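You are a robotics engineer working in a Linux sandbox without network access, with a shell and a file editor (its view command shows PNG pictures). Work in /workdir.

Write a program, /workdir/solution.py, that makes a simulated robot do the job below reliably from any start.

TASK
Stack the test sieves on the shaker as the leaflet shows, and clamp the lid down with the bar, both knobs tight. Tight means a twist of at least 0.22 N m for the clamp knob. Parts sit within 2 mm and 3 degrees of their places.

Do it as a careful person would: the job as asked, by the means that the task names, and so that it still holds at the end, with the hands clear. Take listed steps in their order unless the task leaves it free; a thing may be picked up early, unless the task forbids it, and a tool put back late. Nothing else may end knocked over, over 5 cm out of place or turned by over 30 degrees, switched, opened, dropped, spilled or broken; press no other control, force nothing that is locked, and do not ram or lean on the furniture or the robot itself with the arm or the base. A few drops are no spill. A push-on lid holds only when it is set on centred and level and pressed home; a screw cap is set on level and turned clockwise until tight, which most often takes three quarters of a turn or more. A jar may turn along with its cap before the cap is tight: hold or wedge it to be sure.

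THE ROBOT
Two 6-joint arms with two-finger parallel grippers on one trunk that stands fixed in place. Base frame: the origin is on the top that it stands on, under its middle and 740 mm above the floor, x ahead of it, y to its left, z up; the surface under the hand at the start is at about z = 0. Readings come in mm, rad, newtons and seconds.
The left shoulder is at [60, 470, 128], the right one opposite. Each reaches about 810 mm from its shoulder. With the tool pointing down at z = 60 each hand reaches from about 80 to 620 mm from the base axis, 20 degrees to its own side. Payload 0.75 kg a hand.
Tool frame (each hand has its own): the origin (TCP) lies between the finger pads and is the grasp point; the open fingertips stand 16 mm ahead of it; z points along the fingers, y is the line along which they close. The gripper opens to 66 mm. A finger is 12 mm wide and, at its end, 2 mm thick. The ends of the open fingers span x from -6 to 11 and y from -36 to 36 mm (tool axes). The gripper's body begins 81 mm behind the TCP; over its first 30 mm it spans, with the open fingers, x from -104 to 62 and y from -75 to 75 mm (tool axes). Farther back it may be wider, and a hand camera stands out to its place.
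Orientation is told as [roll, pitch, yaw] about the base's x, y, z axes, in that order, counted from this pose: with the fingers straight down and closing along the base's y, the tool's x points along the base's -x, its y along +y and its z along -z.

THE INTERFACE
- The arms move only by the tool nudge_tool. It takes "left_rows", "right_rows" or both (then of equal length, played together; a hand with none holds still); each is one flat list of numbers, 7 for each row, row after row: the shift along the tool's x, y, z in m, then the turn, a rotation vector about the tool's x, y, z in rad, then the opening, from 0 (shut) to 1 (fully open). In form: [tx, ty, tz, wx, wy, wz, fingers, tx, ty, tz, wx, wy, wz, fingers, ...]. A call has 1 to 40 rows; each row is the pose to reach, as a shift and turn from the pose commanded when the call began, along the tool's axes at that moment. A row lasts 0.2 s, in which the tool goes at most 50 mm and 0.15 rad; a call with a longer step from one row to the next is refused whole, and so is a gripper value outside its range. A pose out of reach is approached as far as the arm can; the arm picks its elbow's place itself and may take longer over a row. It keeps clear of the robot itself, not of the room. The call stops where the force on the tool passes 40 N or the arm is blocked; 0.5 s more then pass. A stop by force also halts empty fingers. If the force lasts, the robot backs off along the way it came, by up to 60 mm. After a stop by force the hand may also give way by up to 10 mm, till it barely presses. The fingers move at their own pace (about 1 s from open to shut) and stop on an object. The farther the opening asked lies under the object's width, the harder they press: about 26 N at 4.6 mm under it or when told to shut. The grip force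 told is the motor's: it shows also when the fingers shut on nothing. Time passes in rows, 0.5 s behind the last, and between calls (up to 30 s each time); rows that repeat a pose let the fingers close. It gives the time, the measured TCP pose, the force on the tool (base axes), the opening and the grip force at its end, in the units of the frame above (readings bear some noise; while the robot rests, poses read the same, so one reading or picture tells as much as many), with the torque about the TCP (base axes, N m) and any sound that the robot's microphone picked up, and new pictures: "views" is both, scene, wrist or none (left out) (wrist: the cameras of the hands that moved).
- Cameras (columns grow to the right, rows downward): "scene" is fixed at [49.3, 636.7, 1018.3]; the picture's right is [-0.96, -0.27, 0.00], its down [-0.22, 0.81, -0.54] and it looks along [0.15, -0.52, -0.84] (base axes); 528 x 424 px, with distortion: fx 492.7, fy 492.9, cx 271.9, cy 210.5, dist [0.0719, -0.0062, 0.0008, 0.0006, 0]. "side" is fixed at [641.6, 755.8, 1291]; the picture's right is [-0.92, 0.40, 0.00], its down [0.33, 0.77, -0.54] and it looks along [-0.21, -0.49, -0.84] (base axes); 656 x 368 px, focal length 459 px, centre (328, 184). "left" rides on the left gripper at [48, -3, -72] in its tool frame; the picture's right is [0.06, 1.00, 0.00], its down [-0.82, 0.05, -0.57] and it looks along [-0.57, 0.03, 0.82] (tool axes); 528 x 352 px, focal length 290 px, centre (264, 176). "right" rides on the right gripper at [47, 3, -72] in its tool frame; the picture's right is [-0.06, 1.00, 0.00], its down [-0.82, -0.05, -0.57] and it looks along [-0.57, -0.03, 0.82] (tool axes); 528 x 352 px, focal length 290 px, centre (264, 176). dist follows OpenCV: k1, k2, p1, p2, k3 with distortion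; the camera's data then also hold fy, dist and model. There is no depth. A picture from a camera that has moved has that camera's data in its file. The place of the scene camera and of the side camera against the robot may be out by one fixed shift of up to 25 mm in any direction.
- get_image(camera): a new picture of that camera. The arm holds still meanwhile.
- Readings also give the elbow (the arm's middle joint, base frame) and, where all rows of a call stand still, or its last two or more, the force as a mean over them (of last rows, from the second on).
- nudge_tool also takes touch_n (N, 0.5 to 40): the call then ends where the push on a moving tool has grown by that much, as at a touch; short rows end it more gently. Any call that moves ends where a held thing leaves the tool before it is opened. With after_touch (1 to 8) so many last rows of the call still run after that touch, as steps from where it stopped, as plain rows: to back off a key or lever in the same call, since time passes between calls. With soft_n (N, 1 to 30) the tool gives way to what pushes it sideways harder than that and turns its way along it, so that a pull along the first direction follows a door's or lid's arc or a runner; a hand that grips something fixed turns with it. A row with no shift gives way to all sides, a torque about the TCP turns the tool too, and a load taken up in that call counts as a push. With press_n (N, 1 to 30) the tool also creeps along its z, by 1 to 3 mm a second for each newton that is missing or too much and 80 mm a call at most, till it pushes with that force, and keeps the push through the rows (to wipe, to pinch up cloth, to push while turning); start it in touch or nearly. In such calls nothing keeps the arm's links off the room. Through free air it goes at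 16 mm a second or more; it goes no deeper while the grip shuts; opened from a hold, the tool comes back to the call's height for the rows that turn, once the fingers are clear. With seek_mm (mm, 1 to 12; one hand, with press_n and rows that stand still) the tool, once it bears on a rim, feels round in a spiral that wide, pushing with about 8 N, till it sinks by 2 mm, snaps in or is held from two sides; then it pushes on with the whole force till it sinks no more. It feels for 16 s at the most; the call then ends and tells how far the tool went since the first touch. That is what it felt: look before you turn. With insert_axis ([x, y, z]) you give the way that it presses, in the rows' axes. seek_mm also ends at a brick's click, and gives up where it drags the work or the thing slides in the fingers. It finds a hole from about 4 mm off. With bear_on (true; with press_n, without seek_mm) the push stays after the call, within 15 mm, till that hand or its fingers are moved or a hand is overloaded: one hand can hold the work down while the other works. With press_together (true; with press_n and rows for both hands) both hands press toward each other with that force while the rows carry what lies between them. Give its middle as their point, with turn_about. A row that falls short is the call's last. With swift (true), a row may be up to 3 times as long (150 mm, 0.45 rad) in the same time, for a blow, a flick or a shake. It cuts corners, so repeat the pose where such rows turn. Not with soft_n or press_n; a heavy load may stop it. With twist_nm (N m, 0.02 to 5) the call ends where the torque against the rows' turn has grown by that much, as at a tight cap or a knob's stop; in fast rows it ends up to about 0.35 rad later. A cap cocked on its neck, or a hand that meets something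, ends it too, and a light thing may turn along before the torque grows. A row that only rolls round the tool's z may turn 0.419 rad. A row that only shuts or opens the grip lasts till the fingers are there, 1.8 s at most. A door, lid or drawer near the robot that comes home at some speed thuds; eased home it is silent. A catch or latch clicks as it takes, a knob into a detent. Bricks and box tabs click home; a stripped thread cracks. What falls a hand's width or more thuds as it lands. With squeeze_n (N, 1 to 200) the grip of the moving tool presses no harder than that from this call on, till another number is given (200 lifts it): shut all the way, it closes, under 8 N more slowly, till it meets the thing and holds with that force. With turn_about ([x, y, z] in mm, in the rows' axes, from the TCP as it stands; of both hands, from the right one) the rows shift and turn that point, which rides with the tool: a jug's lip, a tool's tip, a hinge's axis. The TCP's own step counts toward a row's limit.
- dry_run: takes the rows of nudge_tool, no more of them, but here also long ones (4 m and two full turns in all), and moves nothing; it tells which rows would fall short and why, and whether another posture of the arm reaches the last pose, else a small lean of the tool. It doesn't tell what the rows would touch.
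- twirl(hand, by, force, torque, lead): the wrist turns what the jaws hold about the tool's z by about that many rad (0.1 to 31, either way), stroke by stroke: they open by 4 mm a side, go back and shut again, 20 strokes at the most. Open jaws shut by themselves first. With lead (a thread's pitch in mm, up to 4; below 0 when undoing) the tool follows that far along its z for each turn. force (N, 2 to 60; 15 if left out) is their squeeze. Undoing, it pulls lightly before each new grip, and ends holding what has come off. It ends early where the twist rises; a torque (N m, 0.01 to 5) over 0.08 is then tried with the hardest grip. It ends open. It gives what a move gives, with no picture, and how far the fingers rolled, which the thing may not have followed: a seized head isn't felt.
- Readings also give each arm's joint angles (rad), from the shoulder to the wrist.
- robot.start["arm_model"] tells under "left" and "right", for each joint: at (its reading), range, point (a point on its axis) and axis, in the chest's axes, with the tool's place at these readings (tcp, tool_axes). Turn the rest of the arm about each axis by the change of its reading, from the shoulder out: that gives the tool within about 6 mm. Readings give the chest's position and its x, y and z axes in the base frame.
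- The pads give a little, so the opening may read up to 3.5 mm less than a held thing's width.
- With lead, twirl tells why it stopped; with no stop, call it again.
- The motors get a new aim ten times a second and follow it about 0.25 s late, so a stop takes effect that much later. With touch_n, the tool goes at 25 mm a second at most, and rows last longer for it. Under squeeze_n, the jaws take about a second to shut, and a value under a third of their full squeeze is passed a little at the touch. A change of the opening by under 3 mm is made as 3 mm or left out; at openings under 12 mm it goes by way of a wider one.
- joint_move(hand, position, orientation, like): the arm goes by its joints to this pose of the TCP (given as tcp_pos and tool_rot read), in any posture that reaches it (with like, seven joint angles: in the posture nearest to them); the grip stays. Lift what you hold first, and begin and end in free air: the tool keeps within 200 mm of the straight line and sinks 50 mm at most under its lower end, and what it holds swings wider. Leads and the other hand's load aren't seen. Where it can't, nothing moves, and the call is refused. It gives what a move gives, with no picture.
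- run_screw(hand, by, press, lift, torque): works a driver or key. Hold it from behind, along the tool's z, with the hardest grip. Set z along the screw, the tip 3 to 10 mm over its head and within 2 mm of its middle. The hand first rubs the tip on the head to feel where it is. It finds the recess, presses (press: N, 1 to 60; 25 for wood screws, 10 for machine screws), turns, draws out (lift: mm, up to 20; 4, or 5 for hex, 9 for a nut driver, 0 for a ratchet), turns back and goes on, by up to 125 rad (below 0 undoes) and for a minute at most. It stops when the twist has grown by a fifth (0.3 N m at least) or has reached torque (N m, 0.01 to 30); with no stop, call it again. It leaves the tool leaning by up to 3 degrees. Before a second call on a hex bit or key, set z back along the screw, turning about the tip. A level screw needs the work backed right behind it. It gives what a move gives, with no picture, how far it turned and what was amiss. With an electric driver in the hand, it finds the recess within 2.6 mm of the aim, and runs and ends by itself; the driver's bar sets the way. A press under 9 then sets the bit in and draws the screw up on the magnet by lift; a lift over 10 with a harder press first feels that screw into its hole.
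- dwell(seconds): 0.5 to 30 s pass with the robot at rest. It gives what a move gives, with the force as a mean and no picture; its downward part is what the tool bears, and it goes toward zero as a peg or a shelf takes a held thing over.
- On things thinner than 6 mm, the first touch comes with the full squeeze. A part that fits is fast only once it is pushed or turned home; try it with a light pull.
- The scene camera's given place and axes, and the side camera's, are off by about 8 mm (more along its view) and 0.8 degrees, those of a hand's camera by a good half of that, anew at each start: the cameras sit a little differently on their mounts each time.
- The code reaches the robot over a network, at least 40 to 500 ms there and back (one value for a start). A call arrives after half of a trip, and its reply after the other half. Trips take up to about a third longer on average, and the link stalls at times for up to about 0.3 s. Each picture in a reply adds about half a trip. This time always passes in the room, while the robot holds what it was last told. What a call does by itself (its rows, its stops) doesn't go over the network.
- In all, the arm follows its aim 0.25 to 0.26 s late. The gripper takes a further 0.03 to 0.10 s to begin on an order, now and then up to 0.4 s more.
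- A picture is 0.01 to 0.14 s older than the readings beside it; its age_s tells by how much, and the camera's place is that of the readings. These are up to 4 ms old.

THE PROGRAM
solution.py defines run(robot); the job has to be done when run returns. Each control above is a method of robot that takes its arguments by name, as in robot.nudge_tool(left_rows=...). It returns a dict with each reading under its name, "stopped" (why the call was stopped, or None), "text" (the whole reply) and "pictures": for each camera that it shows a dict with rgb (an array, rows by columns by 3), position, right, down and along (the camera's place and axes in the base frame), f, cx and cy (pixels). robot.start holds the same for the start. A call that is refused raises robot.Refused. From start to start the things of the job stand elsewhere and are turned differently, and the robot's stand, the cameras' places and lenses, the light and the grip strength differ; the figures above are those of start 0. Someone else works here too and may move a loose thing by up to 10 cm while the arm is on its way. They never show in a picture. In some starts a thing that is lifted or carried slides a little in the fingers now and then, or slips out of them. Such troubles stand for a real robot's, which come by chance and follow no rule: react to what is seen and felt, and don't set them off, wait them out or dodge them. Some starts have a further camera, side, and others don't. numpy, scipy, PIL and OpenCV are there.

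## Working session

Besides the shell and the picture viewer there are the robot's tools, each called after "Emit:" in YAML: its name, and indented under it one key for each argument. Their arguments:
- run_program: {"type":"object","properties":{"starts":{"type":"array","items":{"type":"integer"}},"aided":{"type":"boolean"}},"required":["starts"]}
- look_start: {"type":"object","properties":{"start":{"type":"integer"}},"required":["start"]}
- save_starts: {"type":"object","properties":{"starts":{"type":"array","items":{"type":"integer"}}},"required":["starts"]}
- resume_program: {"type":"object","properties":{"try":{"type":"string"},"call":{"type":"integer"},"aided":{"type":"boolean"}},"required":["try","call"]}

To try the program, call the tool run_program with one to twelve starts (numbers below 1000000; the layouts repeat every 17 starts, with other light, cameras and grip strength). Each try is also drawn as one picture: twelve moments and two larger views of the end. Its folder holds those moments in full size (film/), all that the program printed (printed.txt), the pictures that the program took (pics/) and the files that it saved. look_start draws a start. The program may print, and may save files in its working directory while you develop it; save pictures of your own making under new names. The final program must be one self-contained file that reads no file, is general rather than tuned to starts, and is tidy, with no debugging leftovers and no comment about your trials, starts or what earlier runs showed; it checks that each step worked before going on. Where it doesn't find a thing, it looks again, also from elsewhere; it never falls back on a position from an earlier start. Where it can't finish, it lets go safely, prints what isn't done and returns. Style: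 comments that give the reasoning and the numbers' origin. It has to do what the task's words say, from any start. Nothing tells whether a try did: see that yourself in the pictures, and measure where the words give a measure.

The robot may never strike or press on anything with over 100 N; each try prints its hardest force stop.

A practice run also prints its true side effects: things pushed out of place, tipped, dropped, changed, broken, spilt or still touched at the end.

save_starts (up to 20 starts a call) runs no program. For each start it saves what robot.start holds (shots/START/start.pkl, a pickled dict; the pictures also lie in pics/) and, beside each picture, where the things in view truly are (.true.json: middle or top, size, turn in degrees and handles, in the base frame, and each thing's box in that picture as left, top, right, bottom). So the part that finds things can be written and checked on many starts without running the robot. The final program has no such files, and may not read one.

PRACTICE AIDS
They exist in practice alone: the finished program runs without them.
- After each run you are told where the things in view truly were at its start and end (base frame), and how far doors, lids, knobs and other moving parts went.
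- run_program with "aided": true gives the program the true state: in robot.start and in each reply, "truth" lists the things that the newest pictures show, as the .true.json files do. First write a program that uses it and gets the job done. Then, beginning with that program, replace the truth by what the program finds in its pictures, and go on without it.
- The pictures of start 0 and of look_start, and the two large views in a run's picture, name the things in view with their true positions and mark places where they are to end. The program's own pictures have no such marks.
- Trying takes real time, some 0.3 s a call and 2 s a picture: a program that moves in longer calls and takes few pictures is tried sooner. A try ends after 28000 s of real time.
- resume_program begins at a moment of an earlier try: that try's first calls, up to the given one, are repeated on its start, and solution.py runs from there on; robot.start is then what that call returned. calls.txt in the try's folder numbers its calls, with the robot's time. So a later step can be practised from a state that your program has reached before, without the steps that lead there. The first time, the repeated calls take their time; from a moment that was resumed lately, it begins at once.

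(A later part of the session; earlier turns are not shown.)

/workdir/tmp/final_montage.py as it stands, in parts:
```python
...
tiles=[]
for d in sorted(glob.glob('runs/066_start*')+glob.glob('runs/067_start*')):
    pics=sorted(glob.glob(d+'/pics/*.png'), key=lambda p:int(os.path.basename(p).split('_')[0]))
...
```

View /workdir/tmp/final_montage.png

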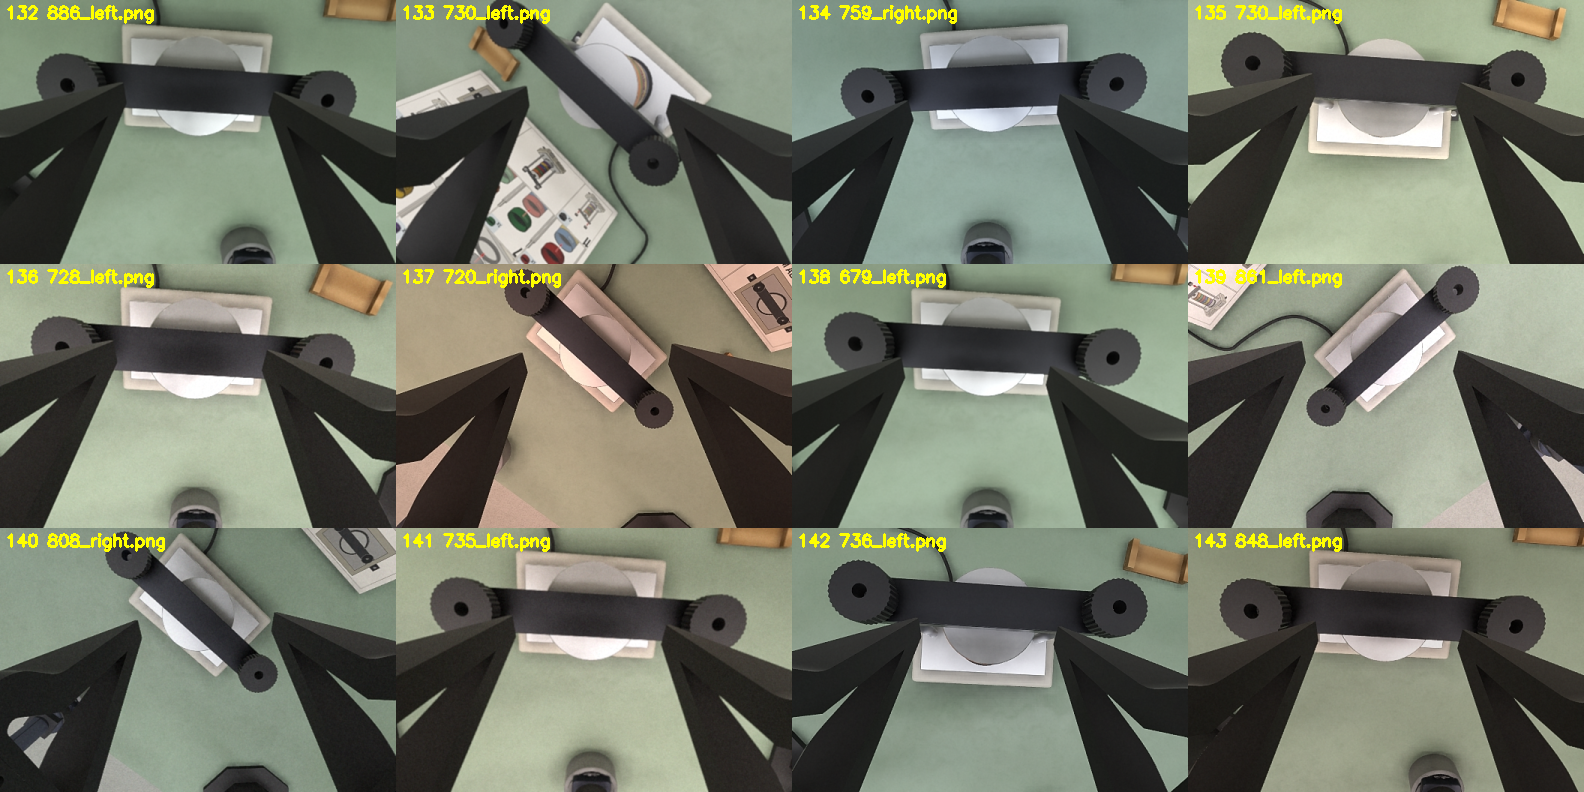

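```bash
cd /workdir; cat > tmp/final_montage2.py <<'EOF'
import glob, os, cv2, numpy as np
tiles=[]
for d in sorted(glob.glob('runs/066_start*')+glob.glob('runs/067_start*')):
    f=sorted(glob.glob(d+'/film/*.png'))
    last=cv2.imread(f[-1]); first=cv2.imread(f[0])
    hsv=cv2.cvtColor(last,cv2.COLOR_BGR2HSV).astype(np.float32)
    # the stack is where strongly varying, saturated hues crowd together and the picture has changed
    diff=np.abs(last.astype(np.float32)-first).sum(2)
    s=(hsv[...,1]>110)&(hsv[...,2]>60)&(diff>60)
    m=cv2.blur(s.astype(np.float32),(25,41))
    y,x=np.unravel_index(m.argmax(),m.shape)
    pad=cv2.copyMakeBorder(last,80,80,80,80,cv2.BORDER_CONSTANT)
    im=cv2.resize(pad[y+80-60:y+80+50,x+80-33:x+80+33],None,fx=4,fy=4,interpolation=cv2.INTER_CUBIC)
    cv2.putText(im,d[-3:],(5,22),cv2.FONT_HERSHEY_SIMPLEX,.8,(0,255,255),2)
    tiles.append(im)
cv2.imwrite('tmp/final_montage2.png',np.vstack([np.hstack(tiles[i:i+6]) for i in (0,6)]))
EOF
python tmp/final_montage2.py
```

```text
(no output)
```

View /workdir/tmp/final_montage2.png

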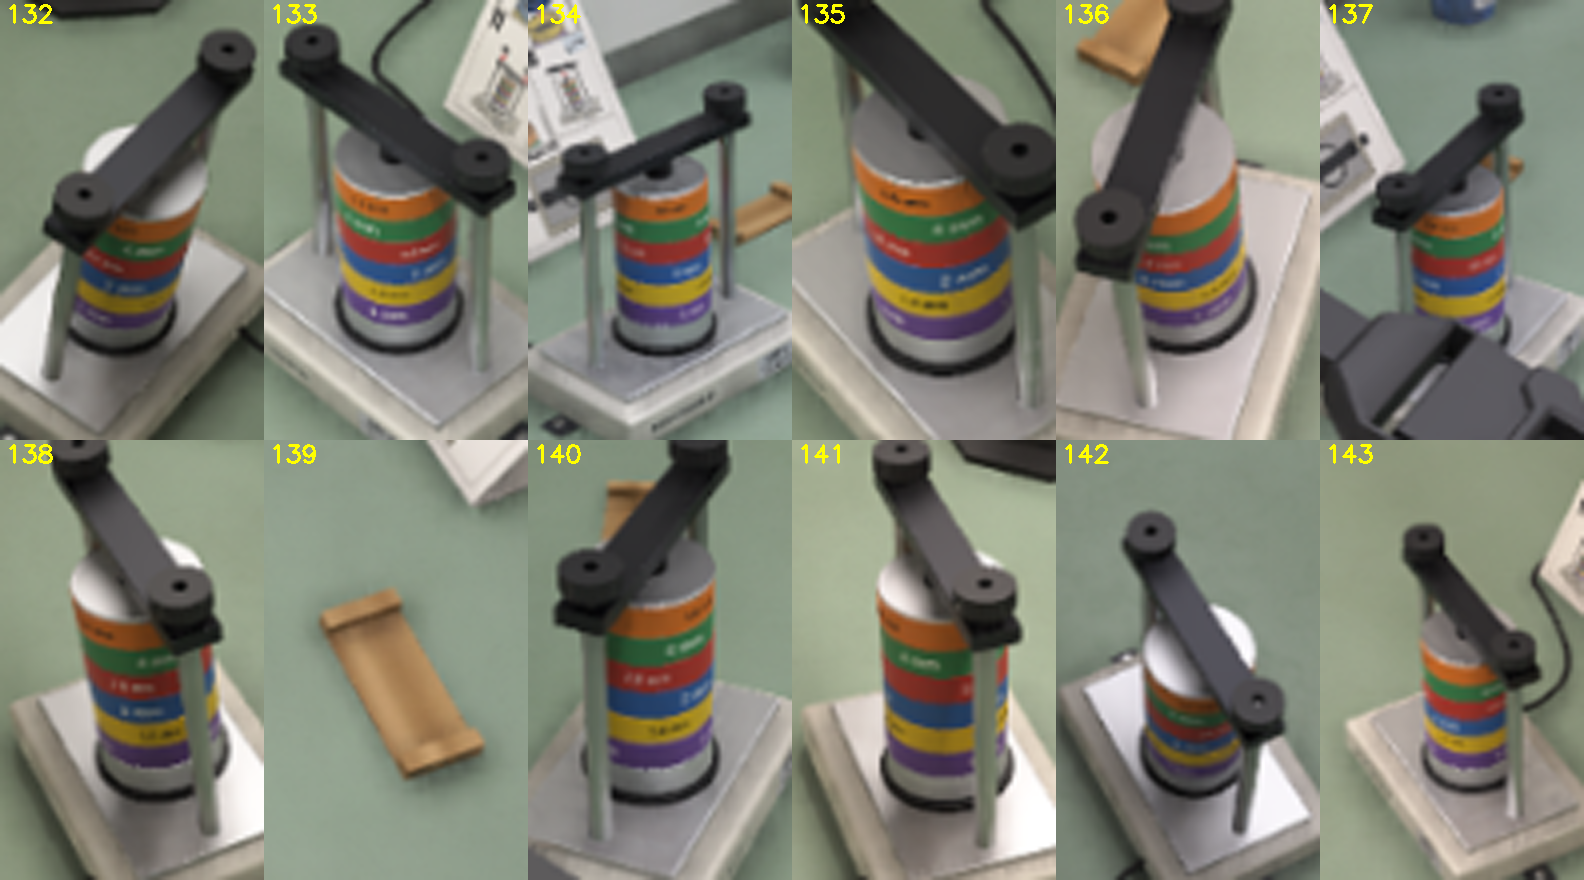

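```bash
cd /workdir; python - <<'EOF'
import glob, cv2
f=sorted(glob.glob('runs/067_start139/film/*.png'))[-1]
im=cv2.imread(f); print(im.shape)
cv2.imwrite('tmp/end139.png',cv2.resize(im,None,fx=2,fy=2,interpolation=cv2.INTER_CUBIC))
EOF
ls runs/067_start140/pics/*.png | sed 's/.*\///' | tr '\n' ' '; echo; echo; ls runs/067_start143/pics/*.png | sed 's/.*\///' | tr '\n' ' '; echo; grep -n "slipped out of\|lined up as it is held" solution.py; md5sum solution.py runs/066_start132/solution.py runs/067_start143/solution.py
```

```text
(400, 640, 3)
000_left.png 000_right.png 000_scene.png 000_side.png 005_left.png 008_left.png 012_left.png 017_left.png 022_left.png 025_left.png 028_left.png 030_left.png 034_left.png 037_left.png 040_left.png 042_left.png 046_right.png 049_right.png 054_right.png 058_right.png 064_right.png 068_right.png 070_right.png 073_right.png 075_right.png 078_right.png 080_right.png 083_right.png 087_right.png 089_right.png 091_right.png 094_right.png 098_left.png 100_left.png 102_left.png 104_left.png 109_right.png 111_right.png 116_right.png 122_right.png 125_right.png 128_right.png 134_right.png 139_right.png 144_right.png 149_right.png 158_right.png 163_right.png 169_right.png 171_right.png 177_right.png 181_right.png 184_right.png 188_right.png 193_right.png 197_right.png 200_right.png 206_left.png 209_left.png 213_left.png 215_left.png 218_left.png 220_left.png 224_left.png 229_left.png 236_left.png 243_left.png 249_right.png 252_right.png 257_right.png 262_right.png 266_right.png 270_right.png 274_left.png 276_left.png 280_left.png 287_left.png 291_left.png 295_left.png 299_left.png 302_left.png 307_left.png 311_left.png 316_left.png 323_left.png 328_right.png 331_right.png 335_right.png 341_right.png 344_right.png 347_right.png 350_right.png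 356_right.png 359_right.png 364_right.png 369_right.png 378_right.png 381_right.png 385_right.png 389_left.png 392_left.png 397_left.png 400_left.png 616_right.png 621_right.png 625_right.png 630_right.png 808_right.png 

000_left.png 000_right.png 000_scene.png 000_side.png 005_left.png 009_left.png 015_left.png 019_left.png 022_left.png 028_left.png 031_left.png 035_left.png 038_left.png 041_left.png 045_left.png 048_left.png 052_right.png 056_right.png 062_right.png 067_right.png 071_right.png 077_right.png 079_right.png 082_right.png 084_right.png 088_right.png 090_right.png 093_right.png 095_right.png 098_right.png 100_right.png 102_right.png 106_left.png 109_left.png 111_left.png 115_left.png 121_left.png 123_left.png 128_left.png 134_left.png 137_left.png 142_left.png 149_left.png 151_left.png 155_left.png 161_left.png 164_left.png 173_left.png 180_right.png 182_right.png 186_right.png 191_right.png 201_right.png 203_right.png 211_right.png 218_left.png 220_left.png 225_left.png 229_left.png 238_left.png 243_left.png 250_left.png 253_left.png 256_left.png 258_left.png 263_left.png 268_left.png 276_left.png 280_left.png 285_left.png 287_left.png 294_left.png 300_left.png 303_left.png 309_left.png 313_left.png 317_left.png 321_left.png 327_left.png 333_left.png 337_left.png 341_left.png 344_left.png 350_left.png 354_left.png 360_left.png 363_left.png 369_right.png 371_right.png 375_right.png 378_right.png 383_right.png 390_left.png 392_left.png 397_left.png 403_left.png 409_left.png 412_left.png 417_left.png 421_right.png 423_right.png 428_right.png 432_right.png 438_right.png 444_left.png 448_left.png 452_left.png 458_left.png 464_left.png 467_left.png 473_left.png 478_left.png 480_left.png 484_left.png 489_left.png 596_left.png 600_left.png 605_left.png 609_left.png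 848_left.png 
293:                raise Setback("the %s slipped out of the fingers" % part.name)
1795:            raise Setback("the %s can't be lined up as it is held" % arm.held.name)
ef612c105ede3f5f44422863e44c9359  solution.py
ef612c105ede3f5f44422863e44c9359  runs/066_start132/solution.py
ef612c105ede3f5f44422863e44c9359  runs/067_start143/solution.py
```

View /workdir/tmp/end139.png

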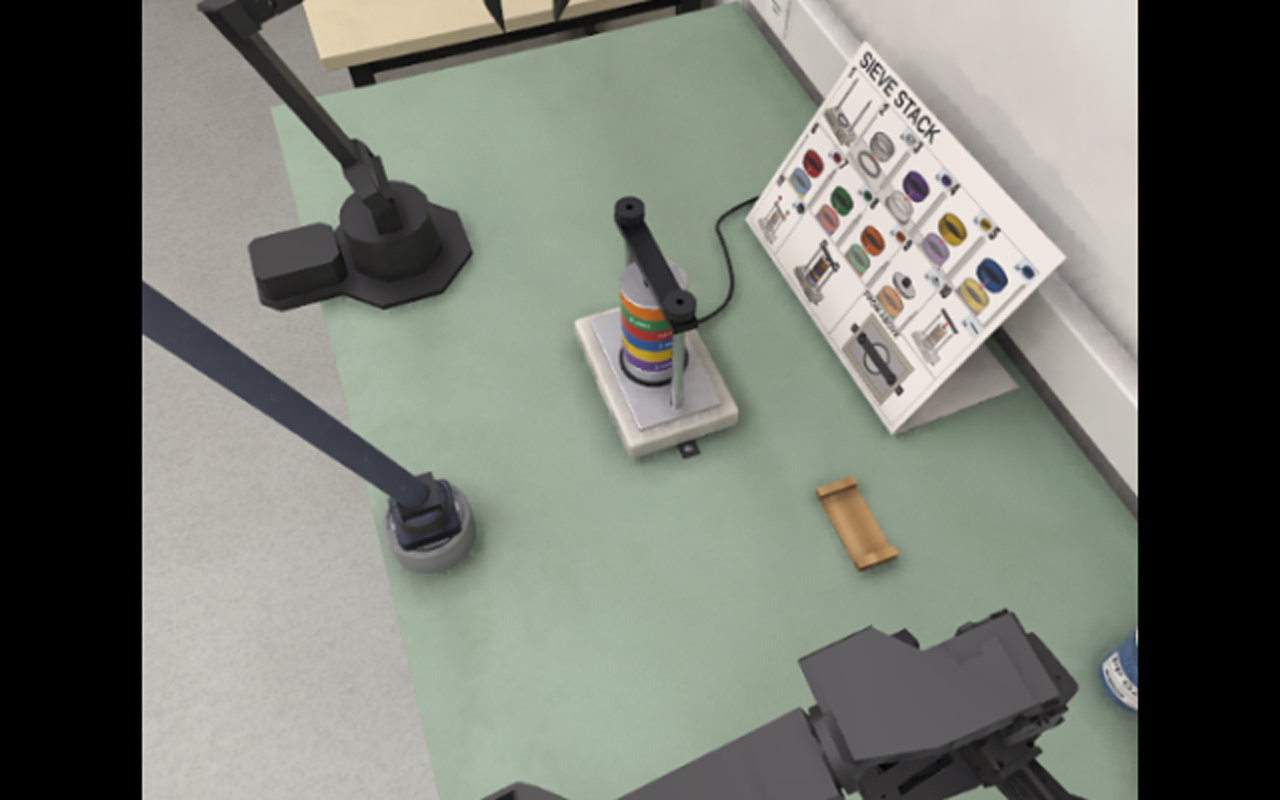

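```bash
cd /workdir; python - <<'EOF'
import cv2, numpy as np
def tile(d,n):
    im=cv2.resize(cv2.imread(f'runs/{d}/pics/{n}.png'),(330,220),interpolation=cv2.INTER_AREA)
    cv2.putText(im,d[-3:]+' '+n,(5,18),cv2.FONT_HERSHEY_SIMPLEX,.55,(0,255,255),2); return im
a=[tile('067_start140',n+'_right') for n in '169 171 177 181 184 188 193 197'.split()]
b=[tile('067_start143',n) for n in '180_right 182_right 186_right 191_right 201_right 203_right 211_right 218_left 229_left 238_left 243_left 250_left 253_left 263_left 268_left 276_left'.split()]
t=a+b
cv2.imwrite('tmp/incidents.png',np.vstack([np.hstack(t[i:i+4]) for i in range(0,len(t),4)]))
EOF
sed -n 1778,1800p solution.py
```

```text
        return goal @ yawed(angle), score

    def bring(self, arm, goal):
        """Carry the held part to just over a goal.  Returns the goal as turned for the arm."""
        place, score = self.best_turn(arm, goal)
        if score < -2:
            raise Setback("the %s can't be set down as it is held" % arm.held.name)
        self.travel(arm, arm.angles_for(place.shifted((arm.held.engagement + CLEAR) * UP) @ arm.hold.inverse()))
        return place

    def line_up(self, arm, place):
        """Hold the part just clear of what it is to be set on.  Returns the hand's pose for when it is in its place."""
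        hand = place @ arm.hold.inverse()
        arm.settle(hand.shifted((arm.held.engagement + 5) * UP), within=0.5)
        miss = arm.pose.minus(hand)
        if max(np.hypot(*miss[:2]), np.degrees(np.linalg.norm(miss[3:]))) > 3.5:  # mm or degrees
            arm.shunned.append(arm.q)
            raise Setback("the %s can't be lined up as it is held" % arm.held.name)
        return hand

    def let_down(self, arm, hand):
        """Lower the hand to this pose.  Returns by how many mm it stays too high."""
        # Aimed a little too deep, the soft joints let a taper draw the hand to the middle.
```

View /workdir/tmp/incidents.png

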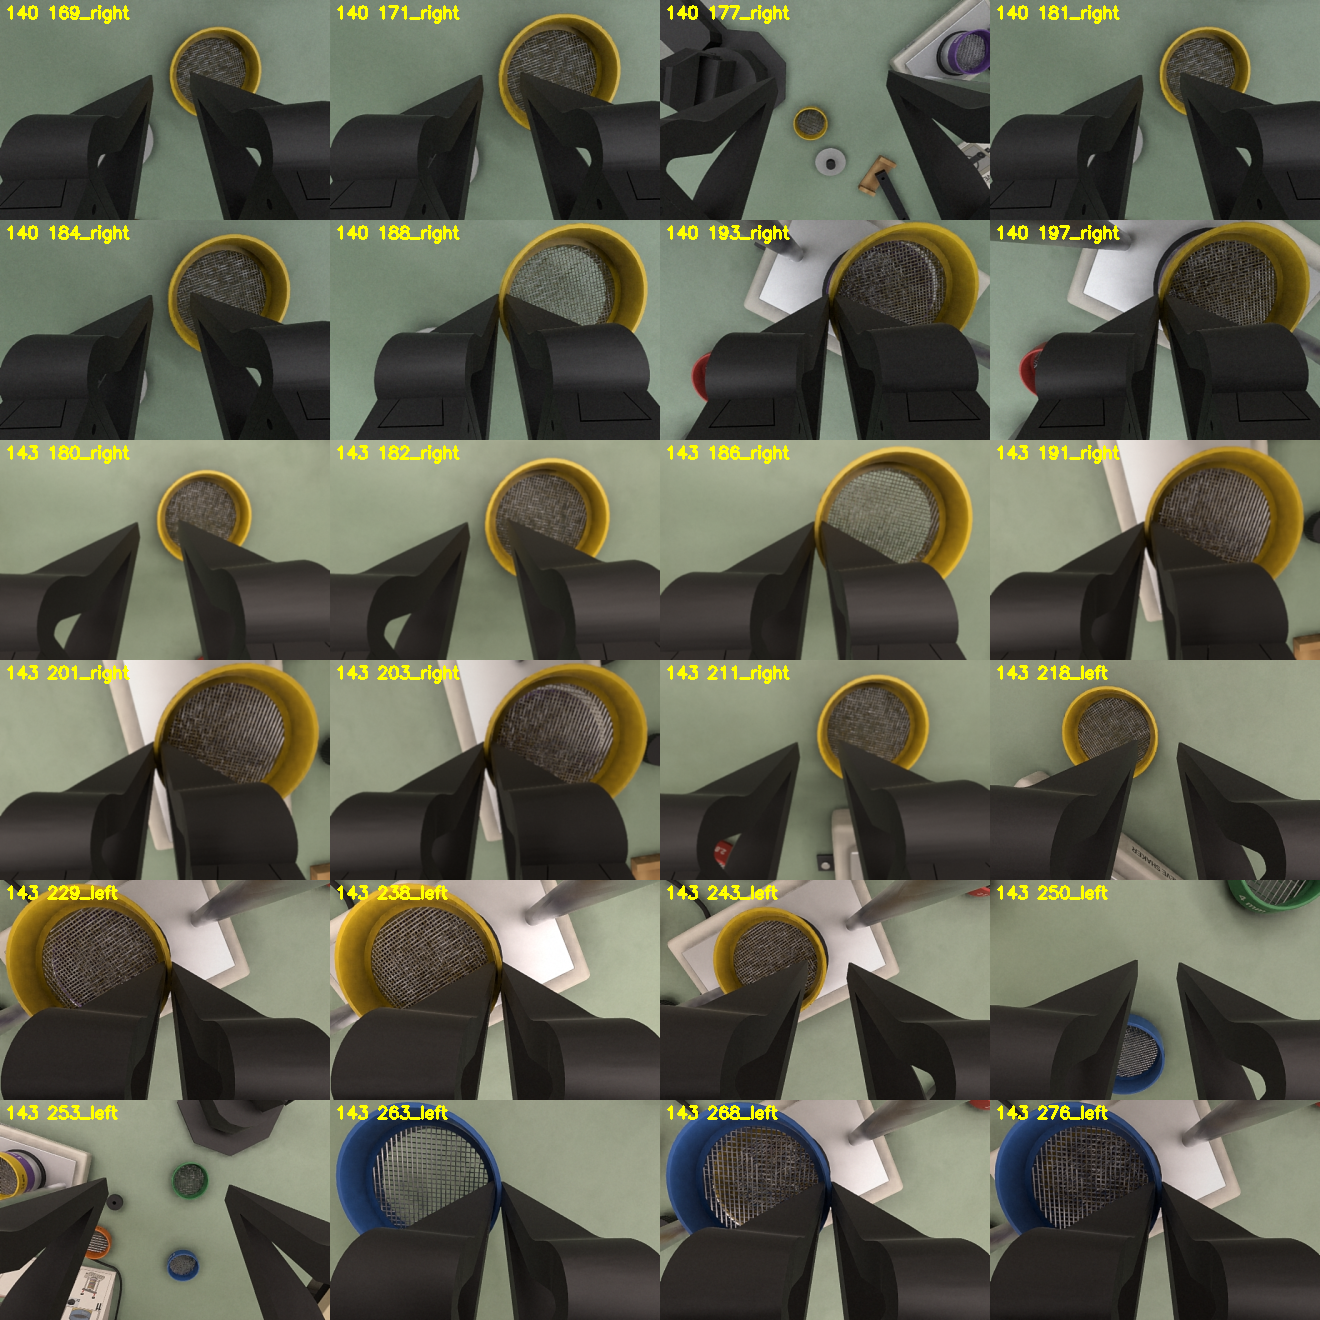

